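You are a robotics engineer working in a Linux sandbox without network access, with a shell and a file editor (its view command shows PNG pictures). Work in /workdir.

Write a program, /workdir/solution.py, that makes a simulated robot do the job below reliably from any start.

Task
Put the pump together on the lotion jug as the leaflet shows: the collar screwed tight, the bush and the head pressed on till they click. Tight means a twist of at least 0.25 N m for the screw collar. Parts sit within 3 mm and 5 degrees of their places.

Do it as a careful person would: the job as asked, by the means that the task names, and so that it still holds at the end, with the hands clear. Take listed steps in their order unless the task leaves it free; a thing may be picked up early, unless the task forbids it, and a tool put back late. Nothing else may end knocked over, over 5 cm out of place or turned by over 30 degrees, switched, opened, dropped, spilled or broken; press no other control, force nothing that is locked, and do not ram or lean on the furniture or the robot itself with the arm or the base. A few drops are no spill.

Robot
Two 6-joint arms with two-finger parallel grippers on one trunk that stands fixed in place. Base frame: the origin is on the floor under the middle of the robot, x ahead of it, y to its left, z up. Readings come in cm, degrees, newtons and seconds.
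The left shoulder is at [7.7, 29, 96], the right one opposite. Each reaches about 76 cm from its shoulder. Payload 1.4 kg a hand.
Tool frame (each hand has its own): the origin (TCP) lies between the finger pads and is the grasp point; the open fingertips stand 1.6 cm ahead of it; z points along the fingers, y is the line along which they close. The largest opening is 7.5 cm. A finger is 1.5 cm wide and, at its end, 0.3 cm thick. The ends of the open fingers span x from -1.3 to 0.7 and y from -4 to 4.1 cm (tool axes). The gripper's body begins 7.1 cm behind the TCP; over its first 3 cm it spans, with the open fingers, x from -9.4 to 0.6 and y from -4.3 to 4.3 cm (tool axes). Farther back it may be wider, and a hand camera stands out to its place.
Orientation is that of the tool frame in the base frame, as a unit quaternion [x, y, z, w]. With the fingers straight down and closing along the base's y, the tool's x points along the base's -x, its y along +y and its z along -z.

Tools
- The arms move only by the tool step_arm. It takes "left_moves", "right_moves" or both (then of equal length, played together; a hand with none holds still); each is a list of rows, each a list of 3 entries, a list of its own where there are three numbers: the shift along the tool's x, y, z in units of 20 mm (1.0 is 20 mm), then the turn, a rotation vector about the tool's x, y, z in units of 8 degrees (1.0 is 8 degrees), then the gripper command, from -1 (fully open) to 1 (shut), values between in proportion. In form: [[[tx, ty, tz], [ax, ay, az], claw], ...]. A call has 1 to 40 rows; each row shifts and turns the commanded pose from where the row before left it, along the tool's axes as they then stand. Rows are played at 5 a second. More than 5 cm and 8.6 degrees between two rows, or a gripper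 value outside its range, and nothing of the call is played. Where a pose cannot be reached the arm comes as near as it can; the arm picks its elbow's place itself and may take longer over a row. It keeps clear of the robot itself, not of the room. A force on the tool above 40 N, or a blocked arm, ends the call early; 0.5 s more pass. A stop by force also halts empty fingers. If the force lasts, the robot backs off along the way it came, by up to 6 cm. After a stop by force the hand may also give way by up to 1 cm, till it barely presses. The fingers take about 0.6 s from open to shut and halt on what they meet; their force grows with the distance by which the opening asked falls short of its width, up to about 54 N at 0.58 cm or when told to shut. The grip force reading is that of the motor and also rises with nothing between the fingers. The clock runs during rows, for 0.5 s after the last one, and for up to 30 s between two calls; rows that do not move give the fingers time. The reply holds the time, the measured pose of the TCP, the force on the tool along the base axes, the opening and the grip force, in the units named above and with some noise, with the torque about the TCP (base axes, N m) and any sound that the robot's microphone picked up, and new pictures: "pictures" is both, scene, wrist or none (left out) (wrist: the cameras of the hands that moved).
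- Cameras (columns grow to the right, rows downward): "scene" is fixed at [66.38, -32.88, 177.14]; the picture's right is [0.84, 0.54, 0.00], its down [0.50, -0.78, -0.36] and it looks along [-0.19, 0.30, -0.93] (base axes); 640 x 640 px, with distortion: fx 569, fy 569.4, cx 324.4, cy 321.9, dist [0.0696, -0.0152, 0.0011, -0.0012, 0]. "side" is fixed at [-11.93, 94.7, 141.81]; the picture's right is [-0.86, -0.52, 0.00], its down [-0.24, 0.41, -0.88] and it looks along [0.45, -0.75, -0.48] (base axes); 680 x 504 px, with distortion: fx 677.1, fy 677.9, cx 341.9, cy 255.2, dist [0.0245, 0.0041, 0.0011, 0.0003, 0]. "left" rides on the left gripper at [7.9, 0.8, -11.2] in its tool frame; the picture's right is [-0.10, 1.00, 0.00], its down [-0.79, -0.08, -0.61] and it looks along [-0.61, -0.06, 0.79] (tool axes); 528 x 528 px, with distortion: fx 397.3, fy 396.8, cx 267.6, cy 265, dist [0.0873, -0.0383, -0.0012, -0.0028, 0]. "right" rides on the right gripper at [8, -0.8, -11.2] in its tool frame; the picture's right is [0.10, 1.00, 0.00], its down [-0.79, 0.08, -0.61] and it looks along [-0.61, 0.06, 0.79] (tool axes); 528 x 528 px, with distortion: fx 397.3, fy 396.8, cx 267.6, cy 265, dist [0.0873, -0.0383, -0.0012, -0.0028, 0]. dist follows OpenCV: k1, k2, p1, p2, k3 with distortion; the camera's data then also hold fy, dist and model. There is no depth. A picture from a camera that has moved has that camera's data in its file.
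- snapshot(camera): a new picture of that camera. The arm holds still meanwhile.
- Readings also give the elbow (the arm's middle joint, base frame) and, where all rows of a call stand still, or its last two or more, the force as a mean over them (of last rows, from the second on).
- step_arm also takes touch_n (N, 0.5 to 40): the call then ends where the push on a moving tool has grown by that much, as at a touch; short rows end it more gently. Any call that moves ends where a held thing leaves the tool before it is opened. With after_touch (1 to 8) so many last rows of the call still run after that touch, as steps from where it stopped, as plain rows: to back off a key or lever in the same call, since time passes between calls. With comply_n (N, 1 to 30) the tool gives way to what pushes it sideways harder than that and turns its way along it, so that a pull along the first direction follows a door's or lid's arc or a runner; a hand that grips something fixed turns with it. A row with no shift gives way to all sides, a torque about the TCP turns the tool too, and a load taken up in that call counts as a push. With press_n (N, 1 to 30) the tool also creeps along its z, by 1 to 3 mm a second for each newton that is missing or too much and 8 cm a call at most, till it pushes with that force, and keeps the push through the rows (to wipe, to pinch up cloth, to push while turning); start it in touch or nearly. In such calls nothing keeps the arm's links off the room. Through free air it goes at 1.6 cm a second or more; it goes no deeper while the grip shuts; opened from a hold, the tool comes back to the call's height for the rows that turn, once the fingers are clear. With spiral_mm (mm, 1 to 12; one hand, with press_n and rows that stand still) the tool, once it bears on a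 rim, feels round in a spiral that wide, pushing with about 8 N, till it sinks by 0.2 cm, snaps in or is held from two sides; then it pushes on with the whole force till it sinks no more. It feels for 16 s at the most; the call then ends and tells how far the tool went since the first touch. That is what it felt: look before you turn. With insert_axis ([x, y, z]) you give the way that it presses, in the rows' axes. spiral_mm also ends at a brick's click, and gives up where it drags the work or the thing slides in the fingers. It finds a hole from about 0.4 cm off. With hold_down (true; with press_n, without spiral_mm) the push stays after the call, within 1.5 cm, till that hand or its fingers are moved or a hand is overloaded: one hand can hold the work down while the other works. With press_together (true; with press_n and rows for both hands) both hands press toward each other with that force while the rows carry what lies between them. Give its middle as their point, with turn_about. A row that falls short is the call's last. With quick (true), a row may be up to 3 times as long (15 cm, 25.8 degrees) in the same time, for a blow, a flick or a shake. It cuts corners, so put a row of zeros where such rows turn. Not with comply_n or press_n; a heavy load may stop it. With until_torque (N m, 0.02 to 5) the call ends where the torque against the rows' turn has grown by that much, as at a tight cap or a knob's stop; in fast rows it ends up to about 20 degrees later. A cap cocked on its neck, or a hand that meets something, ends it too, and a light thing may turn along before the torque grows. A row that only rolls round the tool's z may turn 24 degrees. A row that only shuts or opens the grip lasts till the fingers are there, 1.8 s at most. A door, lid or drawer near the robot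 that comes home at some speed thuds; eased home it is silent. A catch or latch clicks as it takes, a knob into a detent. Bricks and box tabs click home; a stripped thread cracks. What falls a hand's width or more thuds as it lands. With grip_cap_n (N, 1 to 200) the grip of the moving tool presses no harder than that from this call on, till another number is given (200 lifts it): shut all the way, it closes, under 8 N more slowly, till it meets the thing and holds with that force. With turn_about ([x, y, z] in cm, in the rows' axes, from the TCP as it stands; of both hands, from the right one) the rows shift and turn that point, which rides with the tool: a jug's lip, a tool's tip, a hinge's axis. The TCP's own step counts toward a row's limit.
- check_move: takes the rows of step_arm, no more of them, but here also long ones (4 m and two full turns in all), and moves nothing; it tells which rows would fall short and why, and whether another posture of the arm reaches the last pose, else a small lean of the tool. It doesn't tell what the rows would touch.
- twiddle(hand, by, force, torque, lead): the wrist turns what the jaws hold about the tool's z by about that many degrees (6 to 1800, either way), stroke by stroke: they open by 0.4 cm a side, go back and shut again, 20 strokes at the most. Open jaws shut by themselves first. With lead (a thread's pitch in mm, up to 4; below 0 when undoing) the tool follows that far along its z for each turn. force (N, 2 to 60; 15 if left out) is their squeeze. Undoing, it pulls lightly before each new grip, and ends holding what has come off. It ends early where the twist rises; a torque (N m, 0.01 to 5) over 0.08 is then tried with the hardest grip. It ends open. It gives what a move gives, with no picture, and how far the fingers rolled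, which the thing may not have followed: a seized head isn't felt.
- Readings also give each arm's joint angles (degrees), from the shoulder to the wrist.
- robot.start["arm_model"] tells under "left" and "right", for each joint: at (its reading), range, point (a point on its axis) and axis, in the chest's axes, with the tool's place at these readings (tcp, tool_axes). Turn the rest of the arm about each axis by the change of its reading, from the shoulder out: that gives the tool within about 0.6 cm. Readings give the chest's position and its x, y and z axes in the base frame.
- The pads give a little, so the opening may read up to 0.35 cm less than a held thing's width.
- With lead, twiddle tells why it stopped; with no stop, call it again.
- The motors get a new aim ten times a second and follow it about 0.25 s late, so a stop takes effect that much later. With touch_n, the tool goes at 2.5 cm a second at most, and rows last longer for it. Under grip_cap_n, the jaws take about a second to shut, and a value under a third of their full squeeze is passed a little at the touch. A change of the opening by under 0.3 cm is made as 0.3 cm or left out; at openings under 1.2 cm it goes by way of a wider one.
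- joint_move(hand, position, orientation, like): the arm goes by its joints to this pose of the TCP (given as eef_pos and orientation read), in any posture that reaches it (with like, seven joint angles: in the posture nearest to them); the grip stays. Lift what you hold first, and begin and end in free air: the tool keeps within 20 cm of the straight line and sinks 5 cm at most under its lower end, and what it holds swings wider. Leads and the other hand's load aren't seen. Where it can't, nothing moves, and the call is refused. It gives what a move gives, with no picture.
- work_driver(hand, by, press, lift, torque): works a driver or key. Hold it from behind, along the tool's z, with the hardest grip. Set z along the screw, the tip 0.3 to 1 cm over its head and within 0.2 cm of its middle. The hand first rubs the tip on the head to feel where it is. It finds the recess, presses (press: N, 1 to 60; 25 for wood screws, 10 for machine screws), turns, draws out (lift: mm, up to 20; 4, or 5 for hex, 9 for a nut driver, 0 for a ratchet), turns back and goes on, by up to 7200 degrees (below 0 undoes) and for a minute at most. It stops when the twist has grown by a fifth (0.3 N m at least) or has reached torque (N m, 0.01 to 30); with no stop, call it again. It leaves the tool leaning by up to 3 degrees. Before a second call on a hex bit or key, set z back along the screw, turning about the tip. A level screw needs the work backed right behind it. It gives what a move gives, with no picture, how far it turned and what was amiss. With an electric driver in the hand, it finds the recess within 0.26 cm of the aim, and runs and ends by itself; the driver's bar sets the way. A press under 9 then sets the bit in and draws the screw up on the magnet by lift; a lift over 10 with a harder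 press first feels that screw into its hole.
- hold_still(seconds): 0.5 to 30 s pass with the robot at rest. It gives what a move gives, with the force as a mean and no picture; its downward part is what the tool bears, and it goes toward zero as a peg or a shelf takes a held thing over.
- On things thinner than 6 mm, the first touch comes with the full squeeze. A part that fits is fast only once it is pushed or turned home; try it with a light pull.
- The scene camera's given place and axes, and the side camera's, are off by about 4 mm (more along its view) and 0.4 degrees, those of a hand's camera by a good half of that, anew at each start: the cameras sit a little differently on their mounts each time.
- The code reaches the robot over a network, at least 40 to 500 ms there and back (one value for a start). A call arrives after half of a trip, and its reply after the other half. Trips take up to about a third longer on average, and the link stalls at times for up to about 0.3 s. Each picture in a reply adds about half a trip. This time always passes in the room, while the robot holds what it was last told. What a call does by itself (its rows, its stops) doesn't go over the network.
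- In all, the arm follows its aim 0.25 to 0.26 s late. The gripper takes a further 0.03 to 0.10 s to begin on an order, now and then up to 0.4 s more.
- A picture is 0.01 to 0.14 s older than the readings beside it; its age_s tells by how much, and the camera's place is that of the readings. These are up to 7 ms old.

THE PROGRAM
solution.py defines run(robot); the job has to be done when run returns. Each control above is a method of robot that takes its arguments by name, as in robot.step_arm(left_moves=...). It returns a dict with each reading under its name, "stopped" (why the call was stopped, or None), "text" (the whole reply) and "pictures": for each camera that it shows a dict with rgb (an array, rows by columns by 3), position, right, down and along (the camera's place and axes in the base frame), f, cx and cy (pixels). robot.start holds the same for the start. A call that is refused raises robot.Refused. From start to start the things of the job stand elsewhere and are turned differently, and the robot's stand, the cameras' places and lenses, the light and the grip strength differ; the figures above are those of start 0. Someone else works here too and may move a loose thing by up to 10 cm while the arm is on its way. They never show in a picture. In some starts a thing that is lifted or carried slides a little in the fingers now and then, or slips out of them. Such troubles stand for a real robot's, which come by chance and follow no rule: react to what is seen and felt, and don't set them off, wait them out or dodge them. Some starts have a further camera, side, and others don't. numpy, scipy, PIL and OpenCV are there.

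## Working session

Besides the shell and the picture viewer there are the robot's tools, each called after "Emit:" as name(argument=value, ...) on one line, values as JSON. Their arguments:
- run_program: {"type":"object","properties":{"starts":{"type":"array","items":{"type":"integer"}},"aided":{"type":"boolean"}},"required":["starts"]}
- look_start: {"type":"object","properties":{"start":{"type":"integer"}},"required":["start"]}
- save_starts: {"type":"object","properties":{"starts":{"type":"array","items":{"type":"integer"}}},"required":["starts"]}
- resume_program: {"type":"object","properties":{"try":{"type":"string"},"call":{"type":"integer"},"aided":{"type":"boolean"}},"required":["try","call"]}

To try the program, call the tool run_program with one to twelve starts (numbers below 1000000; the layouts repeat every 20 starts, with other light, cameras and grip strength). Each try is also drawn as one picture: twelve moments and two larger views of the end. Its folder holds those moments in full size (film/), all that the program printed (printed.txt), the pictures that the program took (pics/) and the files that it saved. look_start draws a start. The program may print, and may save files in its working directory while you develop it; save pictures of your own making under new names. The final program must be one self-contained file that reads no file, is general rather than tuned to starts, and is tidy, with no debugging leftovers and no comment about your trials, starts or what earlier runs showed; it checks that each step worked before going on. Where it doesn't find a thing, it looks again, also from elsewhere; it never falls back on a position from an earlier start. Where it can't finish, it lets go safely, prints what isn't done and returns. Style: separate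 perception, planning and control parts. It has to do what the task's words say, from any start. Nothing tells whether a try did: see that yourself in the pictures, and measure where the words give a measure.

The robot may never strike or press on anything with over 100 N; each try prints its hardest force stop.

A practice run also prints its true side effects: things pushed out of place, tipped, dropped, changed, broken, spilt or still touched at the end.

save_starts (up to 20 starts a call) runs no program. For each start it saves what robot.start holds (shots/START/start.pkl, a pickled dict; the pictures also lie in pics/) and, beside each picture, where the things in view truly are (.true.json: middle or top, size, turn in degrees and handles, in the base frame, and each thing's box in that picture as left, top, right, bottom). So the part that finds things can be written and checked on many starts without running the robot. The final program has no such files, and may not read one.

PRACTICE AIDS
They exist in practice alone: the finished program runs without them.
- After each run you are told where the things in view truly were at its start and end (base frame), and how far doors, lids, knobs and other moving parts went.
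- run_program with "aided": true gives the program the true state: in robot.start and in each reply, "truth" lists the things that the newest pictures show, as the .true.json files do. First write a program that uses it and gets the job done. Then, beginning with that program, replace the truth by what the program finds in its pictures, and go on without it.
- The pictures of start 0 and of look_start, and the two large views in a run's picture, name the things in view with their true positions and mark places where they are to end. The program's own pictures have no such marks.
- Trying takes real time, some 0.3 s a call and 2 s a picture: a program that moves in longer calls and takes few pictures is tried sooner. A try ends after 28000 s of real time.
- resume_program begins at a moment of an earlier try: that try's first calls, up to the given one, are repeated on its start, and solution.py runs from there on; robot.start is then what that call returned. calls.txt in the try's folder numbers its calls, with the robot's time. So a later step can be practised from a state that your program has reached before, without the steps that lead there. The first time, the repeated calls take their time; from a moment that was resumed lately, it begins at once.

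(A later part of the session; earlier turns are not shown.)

```bash
cd /workdir; cat src/c_kinematics.py src/d_view.py src/e_belief.py
```

```text
# ======================================================================================
# Geometry: the arms
# ======================================================================================

HANDS = ("left", "right")
JOINTS = [0, 1, 3, 4, 5, 6]
ACROSS = np.array([0.0, 1.0, 0.0])


def other(hand):
    return HANDS[hand == "left"]


def tool_pose(reply, hand):
    return frame(reply[hand + "_eef_pos"], Rotation.from_quat(reply[hand + "_orientation"]).as_matrix())


def joint_angles(reply, hand):
    return np.array(reply[hand + "_joint angles"], float)[JOINTS] * DEG


def pointing(azimuth, lean):
    """The tool's frame with the fingers down, swung toward the azimuth by the lean."""
    return spin(azimuth) @ spin(-lean, ACROSS) @ np.diag([-1.0, 1, -1, 1])


class Chain:
    """An arm's kinematics as its motors know them: a yaw, three pitches, a sway and a roll."""

    def __init__(self, model, chest):
        self.zero = np.array(model["at"])[JOINTS] * DEG
        self.limits = np.array(model["range"])[JOINTS].T * DEG
        self.points = apply(chest, np.array(model["point"])[JOINTS])
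        self.axes = unit(np.array(model["axis"])[JOINTS]) @ chest[:3, :3].T
        self.tool = chest @ frame(model["tcp"], Rotation.from_matrix(np.array(model["tool_axes"]).T).as_matrix())
        self.base = self.points[0]
        self.cross = np.array([skew(axis) for axis in self.axes])
        self.cross2 = self.cross @ self.cross
        self.plane = frame(self.base, rot(UP * turn_onto(UP, ACROSS, self.axes[1])))
        reach = np.linalg.lstsq(self.axes[4:].T * [1, -1], self.points[5] - self.points[4], rcond=None)[0]
        self.wrist = self.points[4] + reach[0] * self.axes[4]

    def links(self, q):
        """The tool's pose, and a point on and the direction of each joint's axis."""
        angle = (q - self.zero)[:, None, None]
        steps = np.tile(np.eye(4), (6, 1, 1))
        steps[:, :3, :3] += np.sin(angle) * self.cross + (1 - np.cos(angle)) * self.cross2
        steps[:, :3, 3] = self.points - np.einsum("nij,nj->ni", steps[:, :3, :3], self.points)
        for i in range(1, 6):
            steps[i] = steps[i - 1] @ steps[i]
        rotations = steps[:, :3, :3]
        return (steps[5] @ self.tool, np.einsum("nij,nj->ni", rotations, self.points) + steps[:, :3, 3],
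                np.einsum("nij,nj->ni", rotations, self.axes))

    def pose(self, q):
        return self.links(q)[0]

    def jacobian(self, q):
        pose, points, axes = self.links(q)
        return np.hstack([np.cross(axes, pose[:3, 3] - points), axes]).T

    def solve(self, poses, offsets=0.0):
        """Joint angles for one pose or a stack of them, and the angle left to the nearest limit."""
        moved = inv(self.plane) @ poses @ inv(self.tool)
        wrist = moved[..., :3, :3] @ self.wrist + moved[..., :3, 3]
        yaw = np.arctan2(wrist[..., 1], wrist[..., 0])
        turned = turns(UP, -yaw) @ moved[..., :3, :3] @ self.plane[:3, :3]
        sway_axis, roll_axis = self.axes[4:] @ self.plane[:3, :3]
        aim = turned @ roll_axis
        sway = np.arcsin(np.clip(aim[..., 1], -1, 1)) - np.arcsin(roll_axis[1])
        sway = sway * np.sign(np.cross(sway_axis, roll_axis)[1])
        pitch = turn_onto(ACROSS, turns(sway_axis, sway) @ roll_axis, aim)
        rest = turns(sway_axis, -sway) @ turns(ACROSS, -pitch) @ turned
        roll = turn_onto(roll_axis, sway_axis, rest @ sway_axis)

        spots = apply(inv(self.plane), [*self.points[1:4], self.wrist]) @ [1, 0, -1j]
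        upper, fore, last = np.diff(spots)
        span = np.hypot(wrist[..., 0], wrist[..., 1]) - 1j * wrist[..., 2] - spots[0] - last * np.exp(1j * pitch)
        cosine = (np.abs(span) ** 2 - abs(upper) ** 2 - abs(fore) ** 2) / (2 * abs(upper * fore))
        bend = np.arccos(np.clip(cosine, -1, 1))
        elbow = bend - np.angle(fore / upper)
        shoulder = np.angle(span / (upper + fore * np.exp(1j * elbow)))
        changes = [yaw * self.axes[0, 2], shoulder, elbow, pitch - shoulder - elbow, sway, roll]
        q = wrap(self.zero + np.stack(changes, -1) - offsets)
        room = np.minimum(q - self.limits[0], self.limits[1] - q).min(-1)
        return q, np.minimum(room, np.where(cosine < 1, bend, 1 - cosine) - 12 * DEG)
# ======================================================================================
# Perception 1: pictures, and fitting a shape's outline to them
# ======================================================================================

BINS = 8


class Picture:
    """One picture with its lens. Points are given in the camera's frame."""

    def __init__(self, data):
        self.rgb = np.ascontiguousarray(data["rgb"])
        self.focal = np.array([data["f"], data.get("fy", data["f"])], float)
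        self.middle = np.array([data["cx"], data["cy"]], float)
        self.dist = np.array(data.get("dist", np.zeros(5)), float)
        self.size = np.array(self.rgb.shape[1::-1])
        axes = np.column_stack([data["right"], data["down"], data["along"]])
        self.told_pose = frame(data["position"], Rotation.from_matrix(axes).as_matrix())

    @cached_property
    def edges(self):
        return Relief.of_edges(self.rgb)

    @cached_property
    def wires(self):
        return Relief.of_wires(self.rgb)

    def project(self, points):
        xy = np.clip(points[..., :2] / np.maximum(points[..., 2:], 0.1), -1.1, 1.1)
        x, y = xy[..., 0], xy[..., 1]
        k1, k2, p1, p2, k3 = self.dist
        r2 = x * x + y * y
        radial = 1 + r2 * (k1 + r2 * (k2 + r2 * k3))
        bent = [x * radial + 2 * p1 * x * y + p2 * (r2 + 2 * x * x),
                y * radial + 2 * p2 * x * y + p1 * (r2 + 2 * y * y)]
        return np.stack(bent, -1) * self.focal + self.middle

    def rays(self, pixels):
        K = np.array([[self.focal[0], 0, self.middle[0]], [0, self.focal[1], self.middle[1]], [0, 0, 1]])
        xy = cv2.undistortPoints(np.array(pixels, float).reshape(-1, 1, 2), K, self.dist)[:, 0]
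        return np.column_stack([xy, np.ones(len(xy))])

    def holds(self, pixels, border=2):
        return np.all((pixels >= border) & (pixels <= self.size - 1 - border), axis=-1)

    def flow(self, points, origin):
        """How the points' pixels move with a step (shift, turn about origin) of their body."""
        to_pixel = np.zeros((len(points), 2, 3))
        to_pixel[:, 0, 0] = to_pixel[:, 1, 1] = 1
        to_pixel[:, :, 2] = -points[:, :2] / points[:, 2:]
        to_pixel *= (self.focal / points[:, 2:])[:, :, None]
        return np.concatenate([to_pixel, np.cross((points - origin)[:, None], to_pixel)], 2)


def sample(image, pixels, method=cv2.INTER_LINEAR):
    pixels = np.asarray(pixels, np.float32)
    flat = pixels.reshape(-1, 2)
    rows = np.resize(flat, (len(flat) // 512 + 1, 512, 2))
    values = cv2.remap(image, rows, None, method, borderMode=cv2.BORDER_REPLICATE)
    return values.reshape(-1, *image.shape[2:])[:len(flat)].reshape(pixels.shape[:-1] + image.shape[2:])


def direction_bin(normals):
    return np.round(np.arctan2(normals[:, 1], normals[:, 0]) / np.pi * BINS).astype(int) % BINS


class Relief:
    """For each pixel, how strongly and in which direction a line passes: xx, xy and yy of a tensor."""

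    def __init__(self, tensor):
        self.tensor = np.dstack(tensor).astype(np.float32)
        self.floor = max(1.6, 1.6 * float(np.sqrt(np.median(self.tensor[::4, ::4, 0]))))
        self.nearness = {}

    @classmethod
    def of_edges(cls, rgb):
        soft = cv2.GaussianBlur(rgb.astype(np.float32), (0, 0), 0.6)
        gx, gy = (cv2.Scharr(soft, cv2.CV_32F, dx, 1 - dx, scale=1 / 32) for dx in (1, 0))
        return cls([np.einsum("ijk,ijk->ij", a, b) for a, b in ((gx, gx), (gx, gy), (gy, gy))])

    @classmethod
    def of_wires(cls, rgb):
        soft = cv2.GaussianBlur(np.sqrt(rgb[..., 0].astype(np.float32)), (0, 0), 0.9)
        xx, xy, yy = (cv2.Sobel(soft, cv2.CV_32F, dx, 2 - dx, scale=-12) for dx in (2, 1, 0))
        split = np.hypot(xx - yy, 2 * xy) + 1e-6
        power = np.maximum(xx + yy + split, 0) ** 2 / 8
        return cls([power * (1 + (xx - yy) / split), power * 2 * xy / split, power * (1 - (xx - yy) / split)])

    def peaks(self, pixels, normals, reach):
        """Offsets and worth of the clearest lines across each pixel, within reach."""
        offsets = np.arange(-reach - 1, reach + 1.01, 0.5)
        spots = (pixels[:, None, None] + normals[:, None, None] * offsets[:, None, None]
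                 + (normals @ [[0, 1], [-1, 0]])[:, None, None] * np.array([-1.5, 0, 1.5])[:, None])
        xx, xy, yy = sample(self.tensor, spots, cv2.INTER_CUBIC).mean(2).transpose(2, 0, 1)
        c, s = normals[:, :1], normals[:, 1:]
        power = c * c * xx + 2 * c * s * xy + s * s * yy
        across, lengthwise = np.sqrt(np.maximum(power, 0)), np.sqrt(np.maximum(xx + yy - power, 0))
        before, here, after = across[:, :-2], across[:, 1:-1], across[:, 2:]
        clear = np.maximum(here - 1.3 * lengthwise[:, 1:-1], 0)
        worth = np.where((here > before) & (here >= after), clear ** 2 / (clear ** 2 + (2 * self.floor) ** 2), 0)
        worth *= np.minimum(1, 0.5 + here / np.maximum(here.max(1, keepdims=True), 1e-6))
        exact = offsets[1:-1] + 0.25 * (after - before) / np.maximum(2 * here - before - after, 1e-6)
        best = np.argsort(-worth, 1)[:, :4]
        return np.take_along_axis(np.clip(exact, -99, 99), best, 1), np.take_along_axis(worth, best, 1)

    def near_line(self, blur):
        """For each of some directions, how near (0 to 255) each pixel is to a line that lies across it."""
        if not self.nearness:
            xx, xy, yy = cv2.split(cv2.blur(self.tensor, (3, 3)))
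            self.nearness[0] = []
            for angle in np.arange(BINS) * np.pi / BINS:
                c, s = np.float32(np.cos(angle)), np.float32(np.sin(angle))
                across = c * c * xx + 2 * c * s * xy + s * s * yy
                clear = np.maximum(across - 4 * (xx + yy - across), 0)
                self.nearness[0].append((255 * clear / (clear + np.float32(2.5 * self.floor) ** 2)).astype(np.uint8))
        if blur not in self.nearness:
            disc = cv2.getStructuringElement(cv2.MORPH_ELLIPSE, (2 * blur - 1,) * 2)
            self.nearness[blur] = np.array([cv2.GaussianBlur(cv2.dilate(layer, disc), (0, 0), 0.7 * blur)
                                            for layer in self.nearness[0]])
        return self.nearness[blur]


class Outline:
    """The visible edge points of a shape that stands at a pose in the camera's frame."""

    def __init__(self, picture, shape, pose, hidden=None, most=320):
        eye = inv(pose)[:3, 3]
        chosen, rim = shape.outline(eye)
        points = apply(pose, shape.edges[chosen, 0])
        seen = (points[:, 2] > 3) & picture.holds(picture.project(points))
        chosen, rim, points = chosen[seen], rim[seen], points[seen]
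        spacing = shape.spacing * picture.focal[0] / np.median(points[:, 2]) if len(points) else 1
        count = min(int(len(points) * min(1, spacing / 2)), 2 * most)
        keep = np.random.default_rng(0).permutation(len(points))[:count]
        keep = keep if shape.see_through else keep[~shape.blocks(shape.edges[chosen[keep], 0], eye)]
        unhidden = len(keep)
        keep = keep[~hidden(points[keep])] if hidden else keep
        self.share_seen, self.share_framed = len(keep) / max(unhidden, 1), seen.mean()
        keep = keep[:most]
        self.picture, self.index = picture, chosen[keep]
        self.points, self.tangents = shape.edges[self.index, 0], shape.edges[self.index, 1]
        self.rim = rim[keep]
        self.weights = np.where(self.rim, 1.0, 0.6)

    def __len__(self):
        return len(self.points)

    def seen_at(self, pose):
        """Pixels, their normals, and their flow with a step of the pose."""
        points = apply(pose, self.points)
        flow = self.picture.flow(points, pose[:3, 3])
        tangents = unit(np.einsum("nij,nj->ni", flow[:, :, :3], self.tangents @ pose[:3, :3].T))
        return self.picture.project(points), tangents @ [[0, -1], [1, 0]], flow


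def silhouette(shape, pose):
    """Points in the camera's frame whose pixels a shape covers, and points whose pixels lie just around it."""
    centre, back, step = apply(pose, shape.centre), inv(pose), (shape.radius + 0.5) / 13
    grid = np.stack(np.meshgrid(np.arange(-13, 14), np.arange(-13, 14), 0), -1).reshape(-1, 3) * step
    grid = grid @ rot_between(UP, centre).T + centre
    covered = shape.blocks(apply(back, 2 * grid), back[:3, 3])
    away = cv2.distanceTransform((~covered).astype(np.uint8).reshape(27, 27), cv2.DIST_L2, 3).ravel() * step
    return grid[covered], grid[(away > 0.2) & (away < 0.5 + step)]


@dataclass
class Fit:
    """A pose in the camera's frame, and what the picture says about steps from it."""
    pose: np.ndarray
    support: float = 0.0
    count: int = 0
    share_seen: float = 0.0
    share_framed: float = 0.0
    surprise: float = 0.0
    information: np.ndarray = None
    pull: np.ndarray = None


class Fitter:
    """Fits one shape to one picture, given a guess of its pose and that guess's covariance."""

    def __init__(self, picture, relief, shape, guess, covariance, hidden):
        self.picture, self.relief, self.shape, self.hidden = picture, relief, shape, hidden
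        self.guess, self.covariance = guess, covariance + 1e-10 * np.eye(6)

    def outline(self, pose):
        return Outline(self.picture, self.shape, pose, self.hidden)

    def best(self, tries=3):
        outline = self.outline(self.guess)
        if len(outline) < 8:
            return Fit(self.guess)
        fits = [self.settle(start, reach) for start, reach in self.starts(outline, tries)]
        return max(fits, key=lambda fit: fit.support - 0.004 * fit.surprise)

    def starts(self, outline, tries):
        """Promising poses, from a random search over what the covariance allows."""
        pixels, normals, flow = (a[:110] for a in outline.seen_at(self.guess))
        weights = outline.weights[:110] / outline.weights[:110].sum()
        root = np.linalg.cholesky(self.covariance)
        sway = np.einsum("ni,nij->nj", normals, flow) @ root
        _, sizes, modes = np.linalg.svd(sway / np.sqrt(len(sway)), full_matrices=False)
        if sizes[0] < 1.2:
            return [(self.guess, 3)]
        sizes, modes = sizes[sizes > 0.4], modes[sizes > 0.4]
        moves = (flow @ root @ modes.T).reshape(-1, len(modes)).T.astype(np.float32)
        layer, random = direction_bin(normals), np.random.default_rng(0)
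        count = int(np.clip(500 * np.prod(np.maximum(sizes / 6, 1)), 900, 8000))
        draws = np.vstack([np.zeros(len(modes)), random.normal(size=(count, len(modes))) * 1.4])
        for blur in [b for b in (8, 4, 2) if b < 0.6 * sizes[0]] + [1]:
            spots = pixels + (draws.astype(np.float32) @ moves).reshape(len(draws), -1, 2)
            spots = np.clip(spots + 0.5, 0, self.picture.size - 1).astype(np.int32)
            score = self.relief.near_line(blur)[layer, spots[..., 1], spots[..., 0]] @ weights / 255
            ranked = draws[np.argsort(0.004 * np.sum(draws ** 2, 1) - score)]
            leaders = distinct(ranked[:150], sizes, 1.5 * blur + 1, 10)
            jitter = random.normal(size=(len(leaders), 70, len(modes))) * np.minimum(0.6 * blur / sizes, 0.7)
            jitter[:, 0] = 0
            draws = (leaders[:, None] + jitter).reshape(-1, len(modes))
        return [(nudge(self.guess, root @ modes.T @ draw), 4) for draw in leaders[:tries]]

    def settle(self, pose, reach):
        """Robust least squares between the outline and the nearest clear edges."""
        stiffness = np.linalg.inv(self.covariance)
        fit = Fit(pose)
        for stage, width in enumerate((reach / 2, 1.0, 0.7)):
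            if stage < 2:
                outline = self.outline(pose)
            if len(outline) < 8:
                return fit
            pixels, normals, flow = outline.seen_at(pose)
            offsets, worth = self.relief.peaks(pixels, normals, int(np.ceil(2 * width)) + 1)
            worth = worth * self.picture.holds(pixels)[:, None]
            J = np.einsum("ni,nij->nj", normals, flow)
            rows, prior, step = np.arange(len(J)), gap(pose, self.guess), np.zeros(6)
            for _ in range(5):
                match = worth / (1 + ((offsets - (J @ step)[:, None]) / width) ** 2) ** 2
                nearest = match.argmax(1)
                weights = match[rows, nearest] * outline.weights / (1.2 * width) ** 2
                information, pull = (J.T * weights) @ J, (J.T * weights) @ offsets[rows, nearest]
                step = np.linalg.solve(information + stiffness, pull + stiffness @ prior)
            pose = nudge(pose, step)
        misses = offsets - (J @ step)[:, None]
        hits = (np.minimum(1, 1.5 * worth) * np.exp(-(misses / 1.2) ** 4)).max(1)
        off = gap(self.guess, pose)
        return Fit(pose, float(np.average(hits, weights=outline.weights)), len(outline), outline.share_seen,
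                   outline.share_framed, float(off @ stiffness @ off), information, pull - information @ step)


def distinct(ranked, scales, apart, most):
    """The first rows that lie apart from all those before them."""
    chosen, free = [], np.ones(len(ranked), bool)
    while free.any() and len(chosen) < most:
        chosen.append(ranked[free.argmax()])
        free &= np.linalg.norm((ranked - chosen[-1]) * scales, axis=1) > apart
    return np.array(chosen)
# ======================================================================================
# Perception 2: one Kalman filter over the arms' errors, the cameras and all things
# ======================================================================================

class ArmErrors:
    """How a tool's true pose differs from its reading.

    The values are: the base's shift (3) and turn (3), the joints' offsets (6), the sag of elbow and
    wrist and the sway's gain (3), the links' lengths (3), and the joints' present play (6).
    """

    PLAY = np.array([0.15, 0.08, 0.07, 0.12, 0.08, 0.08]) * DEG
    SIGMA = np.r_[0.7, 0.5, 0.3, np.array([0.4, 0.5, 0.6, 0.05, 0.5, 0.2, 2.3, 2.3, 2.3, 0.2, 0.35, 0.15]) * DEG,
                  0.09, 0.09, 0.09, PLAY]
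    USUAL = np.r_[0, 0, 0, np.array([0, -0.9, 0, 0, 0.7, 0, 0, 0, 0, 0.1, 0.75, -0.27]) * DEG, np.zeros(9)]

    def __init__(self, chain, reading):
        self.chain, self.values = chain, self.USUAL.copy()
        self.read(reading)

    def read(self, reading):
        self.reading, self.q = reading, self.chain.solve(reading)[0]
        tool, points, axes = self.chain.links(self.q)
        palm = apply(tool, [-3, 0, -9])
        loads = [0.8 * (points[3] - points[2]) / 2 + 0.5 * (points[4] - points[2]) + 0.6 * (palm - points[2]),
                 0.5 * (points[4] - points[3]) + 0.6 * (palm - points[3])]
        self.loading = np.zeros((6, 3))
        self.loading[[2, 3, 4], [0, 1, 2]] = [*(np.cross(loads, -UP) @ axes[2] / 20), self.q[4] - np.pi / 2]
        self.lengths = unit(np.diff(points[1:5], axis=0)).T

    def base(self):
        return nudge(frame(self.chain.base), self.values[:6]) @ frame(-self.chain.base)

    def offsets(self):
        return self.values[6:12] + self.loading @ self.values[12:15] + self.values[18:]

    def locate(self):
        """The true pose, and how it moves with the values."""
        q = self.q + self.offsets()
        pose = self.base() @ self.chain.pose(q) @ inv(self.chain.pose(self.q)) @ self.reading
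        pose[:3, 3] += self.lengths @ self.values[15:18]
        J = self.chain.jacobian(q)
        stretch = np.vstack([self.lengths, np.zeros((3, 3))])
        return pose, np.hstack([carry(self.chain.base, pose[:3, 3]), J, J @ self.loading, stretch, J])

    def pose_at(self, q):
        return self.base() @ self.chain.pose(q + self.offsets())

    def solve(self, poses):
        """Joint readings at which the tool truly has these poses, and the angle left to a limit."""
        return self.chain.solve(inv(self.base()) @ poses, self.offsets())


class Belief:
    """Poses, each relative to a parent (None is the base), with one covariance over all their steps."""

    def __init__(self):
        self.arms, self.poses, self.parents, self.slots = {}, {}, {}, {}
        self.covariance = np.zeros((0, 0))

    def _reset(self, name, block):
        if name not in self.slots:
            self.slots[name] = slice(len(self.covariance), len(self.covariance) + len(block))
            self.covariance = np.pad(self.covariance, (0, len(block)))
        slot = self.slots[name]
        self.covariance[slot] = self.covariance[:, slot] = 0
        self.covariance[slot, slot] = block

    def add_arm(self, hand, arm):
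        self.arms[hand] = arm
        self._reset(hand, np.diag(arm.SIGMA ** 2))

    def put(self, name, pose, covariance, parent=None):
        """Starts afresh with a pose; the covariance is in the thing's own axes."""
        self.poses[name], self.parents[name] = pose, parent
        self._reset(name, restated(covariance, pose))

    def forget(self, name):
        self.poses.pop(name, None)
        self.parents.pop(name, None)

    def loosen(self, name, covariance):
        """Allows for the thing having moved; the covariance is in its own axes."""
        self.covariance[self.slots[name], self.slots[name]] += restated(covariance, self.poses[name])

    def distrust(self, hand):
        """Allows for what was learnt about an arm being wrong."""
        self.covariance[self.slots[hand], self.slots[hand]] += np.diag(ArmErrors.SIGMA ** 2)

    def saved(self):
        return dict(self.poses), self.covariance.copy(), {hand: arm.values.copy() for hand, arm in self.arms.items()}

    def restore(self, saved):
        self.poses, self.covariance = dict(saved[0]), saved[1].copy()
        for hand, values in saved[2].items():
            self.arms[hand].values = values.copy()

    def arm_moved(self, hand, travel):
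        """Once the arm has moved, each joint rests anywhere in its play."""
        arm, slot = self.arms[hand], self.slots[hand]
        kept, play = np.exp(-(travel + 0.15 * travel.max()) / (3 * arm.PLAY)), np.arange(slot.stop - 6, slot.stop)
        arm.values[-6:] *= kept
        self.covariance[play] *= kept[:, None]
        self.covariance[:, play] *= kept
        self.covariance[play, play] += (1 - kept ** 2) * arm.PLAY ** 2

    def locate(self, name):
        """The pose in the base frame, and how it moves with the whole state."""
        J = np.zeros((6, len(self.covariance)))
        if name is None:
            return np.eye(4), J
        if name in self.arms:
            pose, J[:, self.slots[name]] = self.arms[name].locate()
            return pose, J
        parent, J = self.locate(self.parents[name])
        pose = parent @ self.poses[name]
        J = carry(parent[:3, 3], pose[:3, 3]) @ J
        J[:, self.slots[name]] += both(parent)
        return pose, J

    def pose(self, name):
        return self.locate(name)[0]

    def between(self, viewer, name):
        """The pose in the viewer's frame, and how it moves with the whole state."""
        (A, JA), (B, JB) = self.locate(viewer), self.locate(name)
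        return inv(A) @ B, both(A).T @ (JB - carry(A[:3, 3], B[:3, 3]) @ JA)

    def doubt(self, viewer, name):
        J = self.between(viewer, name)[1]
        return J @ self.covariance @ J.T

    def attach(self, name, parent):
        """From now on the thing moves with this parent."""
        pose, J = self.between(parent, name)
        change = np.eye(len(self.covariance))
        change[self.slots[name]] = J
        self.covariance = change @ self.covariance @ change.T
        self.poses[name], self.parents[name] = pose, parent

    def correct(self, J, misses, noise):
        reach = self.covariance @ J.T
        gain = np.linalg.solve(J @ reach + noise, reach.T).T
        step = gain @ misses
        self.covariance -= gain @ reach.T
        self.covariance = (self.covariance + self.covariance.T) / 2
        for hand, arm in self.arms.items():
            arm.values += step[self.slots[hand]]
        for name, pose in self.poses.items():
            self.poses[name] = nudge(pose, step[self.slots[name]])

    def constrain(self, viewer, name, rule, sigma):
        """Takes in that rule(pose in the viewer's frame) is zero, within sigma."""
        pose, J = self.between(viewer, name)
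        value = np.atleast_1d(rule(pose))
        slopes = np.array([(np.atleast_1d(rule(nudge(pose, step))) - value) / 1e-4 for step in np.eye(6) * 1e-4])
        self.correct(slopes.T @ J, -value, np.diag(np.broadcast_to(sigma, value.shape) ** 2))

    def absorb(self, camera, name, fit, nuisance):
        """Takes in a fit; the nuisance is the covariance of the errors that it cannot know of."""
        pose, J = self.between(camera, name)
        sizes, axes = np.linalg.eigh(fit.information * 0.3)
        sizes, axes = sizes[sizes > 1], axes[:, sizes > 1]
        H = (axes * np.sqrt(sizes)).T
        misses = H @ gap(pose, fit.pose) + axes.T @ fit.pull * 0.3 / np.sqrt(sizes)
        self.correct(H @ J, misses, np.eye(len(H)) + H @ nuisance @ H.T)
```

```bash
cd /workdir; cat src/f_scene.py src/g_finder.py
```

```text
# ======================================================================================
# Perception 3: the scene, kept up to date from readings and pictures
# ======================================================================================

FARTHEST = 48.0     # how far away a hand's camera can still make out a part


def lens(hand):
    return hand + " camera"


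def tilt(pose):
    return angle_between(pose[:3, 2], UP)


def table_grid(xs, ys, spacing, height=0.0):
    return np.stack(np.meshgrid(np.arange(*xs, spacing), np.arange(*ys, spacing), TABLE + height, indexing="ij"), -1)[:, :, 0]


def shiny(name):
    return PAINTED.get(name) == "steel"


def doubts(name, shift, turn_degrees, rolled=False):
    """A covariance in a thing's own axes, without the turns that do not show. The spring's roll does show."""
    form = PARTS[name].form if name in PARTS else "keyed"
    degrees = np.broadcast_to(turn_degrees, 3) * ([form != "ball"] * 2 + [form == "keyed" or name == "spring"])
    return spread(shift, [*degrees[:2], 100 if rolled and name == "spring" else degrees[2]])


def level_doubts(name, pose, shift, turn_degrees):
    """Like doubts, for a thing that slides and turns on a level surface."""
    covariance = restated(spread((shift, shift, 0.02), (0.2, 0.2, turn_degrees)), inv(pose))
    shown = np.sign(doubts(name, 1, 1))
    return shown @ covariance @ shown + doubts(name, 0, 0, rolled=True)


class Scene:
    """Where everything is, as far as it has been seen."""

    def __init__(self, start):
        self.belief, self.openings, self.mounts, self.whites = Belief(), {}, {}, {}
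        chest = frame(start["chest position"], Rotation.from_matrix(np.array(start["chest axes"]).T).as_matrix())
        for hand in HANDS:
            reading = tool_pose(start, hand)
            self.belief.add_arm(hand, ArmErrors(Chain(start["arm_model"][hand], chest), reading))
            self.mounts[hand] = inv(reading) @ Picture(start["pictures"][hand]).told_pose
            self.belief.put(lens(hand), self.mounts[hand], spread(0.22, 0.25), hand)
            self.openings[hand] = start[hand + "_grip_width"]
        self.belief.put("scene camera", Picture(start["pictures"]["scene"]).told_pose, spread((0.5, 0.5, 0.9), 0.5))
        self.arms = self.belief.arms

    def note(self, reply):
        for hand in HANDS:
            before = self.arms[hand].q
            self.arms[hand].read(tool_pose(reply, hand))
            self.belief.arm_moved(hand, np.maximum(np.abs(self.arms[hand].q - before) - 0.08 * DEG, 0))
            self.openings[hand] = reply[hand + "_grip_width"]

    def pose(self, name):
        return self.belief.pose(name)

    def knows(self, name):
        return name in self.belief.poses

    def things(self, without=()):
        return [name for name in SHAPES if self.knows(name) and name not in without]

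    def held_by(self, hand):
        return next((name for name in PARTS if self.belief.parents.get(name) == hand), None)

    def assembly(self):
        return ["jug"] + [name for name in PARTS if self.belief.parents.get(name) == "jug"]

    def slack(self, name):
        """How far a thing may have shifted unnoticed, as a covariance in its own axes."""
        parent = self.belief.parents[name]
        if parent in HANDS:
            return doubts(name, 0.4, 7, rolled=True)
        if parent is None and name != "holder":
            return level_doubts(name, self.pose(name), *((0.4, 7) if name in PARTS else (0.15 if name == "jug" else 0.4, 1.5)))
        return None

    def hand_solids(self, hand, tool=None, opening=None):
        """Fingers, palm and camera, as they are or as they would be."""
        tool, opening = (self.pose(hand), self.openings[hand]) if tool is None else (tool, opening)
        fingers = [(shape, tool @ frame([0, side * opening / 2, 0])) for shape, side in zip(FINGERS, SIDES)]
        return fingers + [(PALM, tool), (CAMERA_BODY, tool @ self.mounts[hand])]

    def arm_solids(self, hand):
        joints = self.arms[hand].chain.links(self.arms[hand].q)[1]
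        limbs = [(LIMB, frame(a, rot_between(UP, b - a))) for a, b in zip(joints[1:3], joints[2:4])]
        return self.hand_solids(hand) + limbs

    def solids(self, without=()):
        return [(SHAPES[name], self.pose(name)) for name in self.things(without)]

    def lies_level(self, name, pose):
        """Whether a part at this pose is clear of all edges and things that could prop it up."""
        points = apply(pose, SHAPES[name].corners)
        points = (points[:, None] + 0.4 * np.array([(1, 0, 0), (-1, 0, 0), (0, 1, 0), (0, -1, 0)])).reshape(-1, 3)
        floors = self.support(points)
        points[:, 2] = floors + 0.3
        return np.ptp(floors) == 0 and all(shape.distance(apply(inv(place), points)).min() > 0.1
                                           for shape, place in self.solids([name]))

    def front_edge(self):
        """The x before which no table is to be expected."""
        return min(self.pose(name)[0, 3] for name in BOARDS) - 17.0

    def support(self, points, fixtures=False):
        """The height of the table or board under each point, or of the board's fixtures too."""
        heights = np.full(np.shape(points)[:-1], TABLE)
        for name in filter(self.knows, BOARDS):
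            local = apply(inv(self.pose(name)), points) * [1, 1, 0]
            for solid in SHAPES[name].solids[:None if fixtures else 1]:
                over = solid.distance(local + [0, 0, solid.centre[2]]) < 0
                heights[over] = TABLE + BOARD_THICKNESS + solid.centre[2] * 2 * (solid.centre[2] > 0)
        return heights


class View:
    """A picture together with the scene that it shows."""

    def __init__(self, scene, source, data):
        self.scene, self.belief, self.source, self.camera = scene, scene.belief, source, lens(source)
        self.picture, self.supports = Picture(data), {}
        if source in HANDS:
            scene.arms[source].read(self.picture.told_pose @ inv(scene.mounts[source]))

    @property
    def pose(self):
        return self.belief.pose(self.camera)

    def hider(self, without=()):
        """A test for which points (in the camera's frame) lie behind something else."""
        solids = self.scene.solids(without)
        for hand in HANDS:
            solids += self.scene.hand_solids(hand)[:2] if hand == self.source else self.scene.arm_solids(hand)
        camera = self.pose
        solids = [(shape, inv(pose) @ camera) for shape, pose in solids]

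        def hidden(points):
            behind = (points[:, 1] > 0.27 * points[:, 2]) & (self.source in HANDS)
            for shape, back in solids:
                if not behind.all():
                    behind[~behind] = shape.blocks(apply(back, points[~behind]), back[:3, 3])
            return behind
        return hidden

    def sees(self, points, without=()):
        """The pixels of points in the base frame, and which of them are in plain view."""
        points = apply(inv(self.pose), points)
        pixels = self.picture.project(points)
        seen = (points[..., 2] > 3) & self.picture.holds(pixels)
        if seen.any():
            seen[seen] = ~self.hider(without)(points[seen])
        return pixels, seen

    @cached_property
    def tints(self):
        """The picture's colours against white, which is told from the table and the boards."""
        soft = cv2.GaussianBlur(self.picture.rgb.astype(np.float32), (0, 0), 1.0)
        ground = table_grid((32, 80), (-50, 50), 2.0).reshape(-1, 3)
        ground[:, 2] = self.scene.support(ground)
        pixels, seen = self.sees(ground)
        if seen.sum() > 60 or self.source not in self.scene.whites:
            colours = np.where(ground[seen, 2:] > TABLE, BOARD_COLOUR, TABLE_COLOUR)
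            whites = sample(soft, pixels[seen]) / colours if seen.any() else soft.reshape(-1, 3) + 1
            self.scene.whites[self.source] = np.median(whites / whites[:, 1:2], 0) * np.percentile(whites[:, 1], 65)
        red, green, blue = cv2.split(np.log(soft / self.scene.whites[self.source].astype(np.float32) + 0.06))
        return np.dstack([red - green, blue - green, (red + green + blue) / 3])

    def likeness(self, name, pixels):
        """How well the colours at these pixels suit a thing, from 0 to 1."""
        tints = sample(self.tints, pixels)
        low, high = np.array(PAINTS[PAINTED[name]]).T
        softness = np.array([0.022, 0.022, 0.12]) * (1 + np.maximum(-0.7 - tints[..., 2:], 0) * [2.5, 2.5, 0])
        return np.exp(-0.5 * np.sum(((tints - np.clip(tints, low, high)) / softness) ** 2, -1))

    def colour_shares(self, name, pose):
        """How much of what is seen inside a thing's outline, and just around it, has that thing's colour."""
        hidden, shares = self.hider([name]), []
        for points in silhouette(SHAPES[name], pose):
            pixels = self.picture.project(points)
            pixels = pixels[self.picture.holds(pixels) & ~hidden(points)]
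            shares.append(float(self.likeness(name, pixels).mean()) if len(pixels) > 4 else 0.5)
        return shares

    def relief(self, name):
        return self.picture.wires if name == "spring" else self.picture.edges

    def fit(self, name, guess=None, covariance=None):
        if guess is None:
            guess, covariance = self.belief.between(self.camera, name)[0], self.belief.doubt(self.camera, name)
        return Fitter(self.picture, self.relief(name), SHAPES[name], guess, covariance, self.hider([name])).best()

    def take_in(self, name, fit):
        distance, pixel = np.linalg.norm(fit.pose[:3, 3]), fit.pose[2, 3] / self.picture.focal[0]
        size = min(SHAPES[name].radius, 0.25 * distance)
        nuisance = spread(0.005 + 0.08 * abs(pixel), 0.2 * abs(pixel) / size / DEG)
        nuisance[:3, :3] += np.outer(fit.pose[:3, 3], fit.pose[:3, 3]) * (0.2 * pixel / size) ** 2
        self.belief.absorb(self.camera, name, fit, nuisance + (0 if self.source in HANDS else spread((0.35, 0.35, 2), 0.6)))

    def bears_out(self, name, fit):
        """Whether a fit is a true sight of the thing."""
        return (fit.support > (0.4 if shiny(name) else 0.47) and fit.surprise < 24 and fit.count >= 14
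                and (name not in PARTS or self.colour_shares(name, fit.pose)[0] > 0.25))

    def measure(self, name):
        """Refines a known thing's pose. Gives True if it is there, False if not, None if one cannot tell."""
        guess, doubt = self.belief.between(self.camera, name)[0], self.belief.doubt(self.camera, name)
        if name in PARTS and size(guess[:3, 3]) > FARTHEST:
            return None
        fit, slack = self.fit(name, guess, doubt), self.scene.slack(name)
        if fit.count < 14 or fit.share_seen < 0.2:
            return None
        seen = self.bears_out(name, fit)
        if slack is not None and (not seen or fit.support < 0.6):
            again = self.fit(name, guess, doubt + restated(slack, guess))
            if again.support > max(0.55, fit.support + 0.12) and self.bears_out(name, again):
                self.belief.loosen(name, slack)
                fit, seen = again, True
        self.supports[name] = fit.support * seen
        if seen:
            self.take_in(name, fit)
            return True
        gone = fit.count > 60 and fit.support < 0.35 if name in FURNITURE else self.colour_shares(name, guess)[0] < 0.2
        return False if gone and fit.share_seen > 0.5 else None

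    def study(self, names):
        return {name: self.measure(name) for name in names if self.scene.knows(name)}

    def register(self):
        """Finds where the camera is while its arm's errors are unknown: most of the furniture has to agree."""
        before = self.belief.saved()
        fits = {name: self.fit(name) for name in FURNITURE}
        for first in sorted(fits, key=lambda name: -fits[name].support * min(fits[name].count, 200)):
            seen = list(self.study(dict.fromkeys([first, *FURNITURE])).values())
            if seen.count(True) >= 2 + 2 * seen.count(False):
                return True
            self.belief.restore(before)
        return False

    def calibrate(self):
        """Finds from the empty fingers how the hand's camera sits on its mount."""
        half = self.scene.openings[self.source] / 2
        fingers = Shape([Hull(solid.corners() + [0, side * half, 0])
                         for shape, side in zip(FINGERS, SIDES) for solid in shape.solids], 0.1, 3.0)
        fingers.creased[:] = False
        guess, covariance = self.belief.between(self.camera, self.source)[0], self.belief.doubt(self.camera, self.source)
        fit = Fitter(self.picture, self.picture.edges, fingers, guess, covariance,
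                     lambda points: points[:, 1] > 0.25 * points[:, 2]).best()
        if fit.support > 0.4:
            self.belief.absorb(self.camera, self.source, fit, spread(0.015, 0.08))
        return fit.support > 0.4
# ======================================================================================
# Perception 4: finding things whose place is not known
# ======================================================================================

def line_score(relief, pixels, normals, weights, blur):
    """How well outlines (rows of pixels) lie on the picture's lines, from 0 to 1."""
    nearness = relief.near_line(blur)
    spots = np.clip(pixels + 0.5, 0, np.array(nearness.shape[:0:-1]) - 1).astype(np.int32)
    return nearness[direction_bin(normals), spots[..., 1], spots[..., 0]] @ (weights / weights.sum() / 255)


def find_furniture(view, name, height, xs, ys):
    """Searches a range of the table for a thing that stands about square to the robot."""
    back, ranked = inv(view.pose), []
    middle = np.array([np.mean(xs), np.mean(ys), TABLE + height])
    shifts = table_grid(xs, ys, 0.7, height).reshape(-1, 3) - middle
    for yaw in np.arange(-21, 22, 3) * DEG:
        pose = back @ frame(middle) @ spin(yaw)
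        outline = Outline(view.picture, SHAPES[name], pose, most=120)
        if len(outline) > 20:
            pixels = view.picture.project(apply(pose, outline.points) + (shifts @ back[:3, :3].T)[:, None])
            scores = line_score(view.picture.edges, pixels, outline.seen_at(pose)[1], outline.weights, 2)
            ranked += [(-scores[k], *(middle + shifts[k]), yaw) for k in np.argsort(-scores)[:8]]
    found = []
    for _, *place, yaw in distinct(np.array(sorted(ranked)), [0, 1, 1, 0, 12], 1.5, 4):
        guess = back @ frame(place) @ spin(yaw)
        doubt = restated(spread((0.6, 0.6, 0.02), (0.02, 0.02, 2.5)), guess) + spread((0, 0, 0.6), 0)
        fit = view.fit(name, guess, doubt)
        if fit.support > 0.5 and fit.share_seen > 0.3 and (name not in PAINTED or view.colour_shares(name, fit.pose)[0] > 0.4):
            found.append((fit, frame(place) @ spin(yaw)))
    if found:
        fit, pose = max(found, key=lambda each: each[0].support)
        view.belief.put(name, pose, spread((3, 3, 0.01), (0.01, 0.01, 5)))
        view.take_in(name, fit)
    return bool(found)


def find_workplace(view):
    """Finds the jug, then its holder, the leaflet and the boards, unless they still stand where they stood."""
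    scene = view.scene

    def unknown(name):
        return not scene.knows(name) or view.measure(name) is False

    if unknown("jug") and not find_furniture(view, "jug", NECK_HEIGHT, (30, 62), (-22, 22)) and not scene.knows("jug"):
        return False
    x, y = scene.pose("jug")[:2, 3]
    for name, height, xs, ys in (("holder", 0, (-1.5, 1.5), (-1.5, 1.5)), ("leaflet", 0, (27, 45), (-18, 18)),
                                 ("left board", BOARD_THICKNESS, (-14, 16), (16, 44)),
                                 ("right board", BOARD_THICKNESS, (-14, 16), (-44, -16))):
        if unknown(name):
            find_furniture(view, name, height, np.add(xs, x), np.add(ys, y))
    return all(map(scene.knows, FURNITURE))


def likely_spots(view, name):
    """Points just over the table where the picture has a patch of a part's colour, the most promising first."""
    cell, radius = 0.3, min(SHAPES[name].radius, 3.0)
    grid = table_grid((view.scene.front_edge(), 90), (-62, 62), cell, 1.5)
    free = view.sees(grid[::2, ::2], [name])[1].astype(np.uint8)
    free = cv2.erode(free, np.ones((2, 2))).repeat(2, 0).repeat(2, 1)[:grid.shape[0], :grid.shape[1]]
    likeness = view.likeness(name, view.picture.project(apply(inv(view.pose), grid)))
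    score = (cv2.GaussianBlur(likeness * free, (0, 0), 0.55 * radius / cell)
             - 1.3 * cv2.GaussianBlur(likeness, (0, 0), 1.8 * radius / cell))
    peaks = (score > 0.03) & (score == cv2.dilate(score, np.ones((7, 7))))
    return list(distinct(grid[peaks][np.argsort(-score[peaks])], 1, radius + 0.5, 6 if radius < 1.5 else 3))


def resting_poses(name):
    """The ways in which a part can lie on a level surface, with its middle over the origin."""
    part = PARTS[name]
    for down in part.rests:
        pose = frame(R=rot_between(down, -UP)) @ frame(-part.shape.centre)
        pose[2, 3] -= apply(pose, part.shape.corners)[:, 2].min()
        alike = part.form == "ball" or part.form == "round" and down in (UPRIGHT, UPSIDE_DOWN)
        for yaw in np.linspace(0, 2 * np.pi, 1 if alike else 12 + int(3 * part.shape.radius), endpoint=False):
            yield spin(yaw) @ pose


def guesses_at(view, name, spot):
    """Resting poses near a spot, each with how well it suits the picture's colours and lines."""
    shape, picture, back, eye = SHAPES[name], view.picture, inv(view.pose), view.pose[:3, 3]
    reach, floor = 0.5 * shape.radius + 0.2, float(view.scene.support(spot))
    shifts = np.array([(x, y, 0) for x, y in product(np.linspace(-reach, reach, 11), repeat=2)])
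    moves = (shifts @ back[:3, :3].T)[:, None]
    blur = 2 if reach / 5 * picture.focal[0] / size(spot - eye) < 3 else 4
    for rest in resting_poses(name):
        middle = eye + (spot - eye) * (floor + apply(rest, shape.centre)[2] - eye[2]) / (spot[2] - eye[2])
        pose = frame([*middle[:2], floor]) @ rest
        inside, around = (view.likeness(name, picture.project(points[::len(points) // 50 + 1] + moves)).mean(1)
                          for points in silhouette(shape, back @ pose))
        if (inside - around).max() > 0.15 and len(outline := Outline(picture, shape, back @ pose, most=70)) > 10:
            pixels = picture.project(apply(back @ pose, outline.points) + moves)
            lines = line_score(view.relief(name), pixels, outline.seen_at(back @ pose)[1], outline.weights, blur)
            score = lines + inside - around
            yield score.max(), frame(shifts[score.argmax()]) @ pose


def ways_to_lie(view, name, pose):
    """A guessed pose moved along the line of sight onto what is under it, level or propped up, with its doubts."""
    points, sight = apply(pose, SHAPES[name].skin[:, 0]), view.pose[:3, 3] - pose[:3, 3]
    floors = np.unique(view.scene.support(points, fixtures=True))

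    def resting_at(floor):
        return frame(sight / sight[2] * (floor - points[:, 2].min())) @ pose

    for floor in floors[:3]:
        yield resting_at(floor), level_doubts(name, pose, 0.4, 8), 0.06
    if not view.scene.lies_level(name, pose) or PARTS[name].form == "keyed" and tilt(pose) > 0.01:
        yield resting_at(floors[0] + 0.3), doubts(name, 0.4, 8, rolled=True), 0.0


def sightings(view, name):
    """The fits of a loose part that a picture bears out, each with its worth, its guess and that guess's doubts."""
    spots = [spot for spot in likely_spots(view, name) if size(spot - view.pose[:3, 3]) < FARTHEST]
    guesses = sorted((guess for spot in spots for guess in guesses_at(view, name, spot)), key=lambda guess: -guess[0])
    for pose, slack, bonus in [way for score, pose in guesses[:6] if score > 0.8 * guesses[0][0]
                               for way in ways_to_lie(view, name, pose)]:
        guess = inv(view.pose) @ pose
        covariance = restated(slack + doubts(name, 0.15, 0.7), guess)
        fit = view.fit(name, guess, covariance)
        if fit.support < 0.35:
            continue
        fit = view.fit(name, fit.pose, covariance / 4)
        inside, around = view.colour_shares(name, fit.pose)
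        strain = gap(guess, fit.pose) @ np.linalg.pinv(covariance) @ gap(guess, fit.pose)
        points = apply(view.pose @ fit.pose, SHAPES[name].skin[:, 0])
        sunk = np.mean(view.scene.support(points, fixtures=True) > points[:, 2] + 0.3)
        if (fit.support > (0.45 if shiny(name) else 0.62) and inside > max(0.3, (3.5 if shiny(name) else 1.8) * around)
                and strain < 18 and fit.count > 14 and fit.share_seen > 0.7 and fit.share_framed > 0.85):
            yield fit.support + 0.7 * (inside - around) - 0.004 * strain - sunk + bonus, fit, pose, slack


def find_part(view, name):
    """Searches a picture for a loose part, and enters it in the scene if it is there."""
    _, fit, pose, slack = max(sightings(view, name), key=lambda sighting: sighting[0], default=[None] * 4)
    if fit is not None:
        view.belief.put(name, pose, slack + level_doubts(name, pose, 2.0, 30))
        view.take_in(name, fit)
        view.measure(name)
    return fit is not None
```

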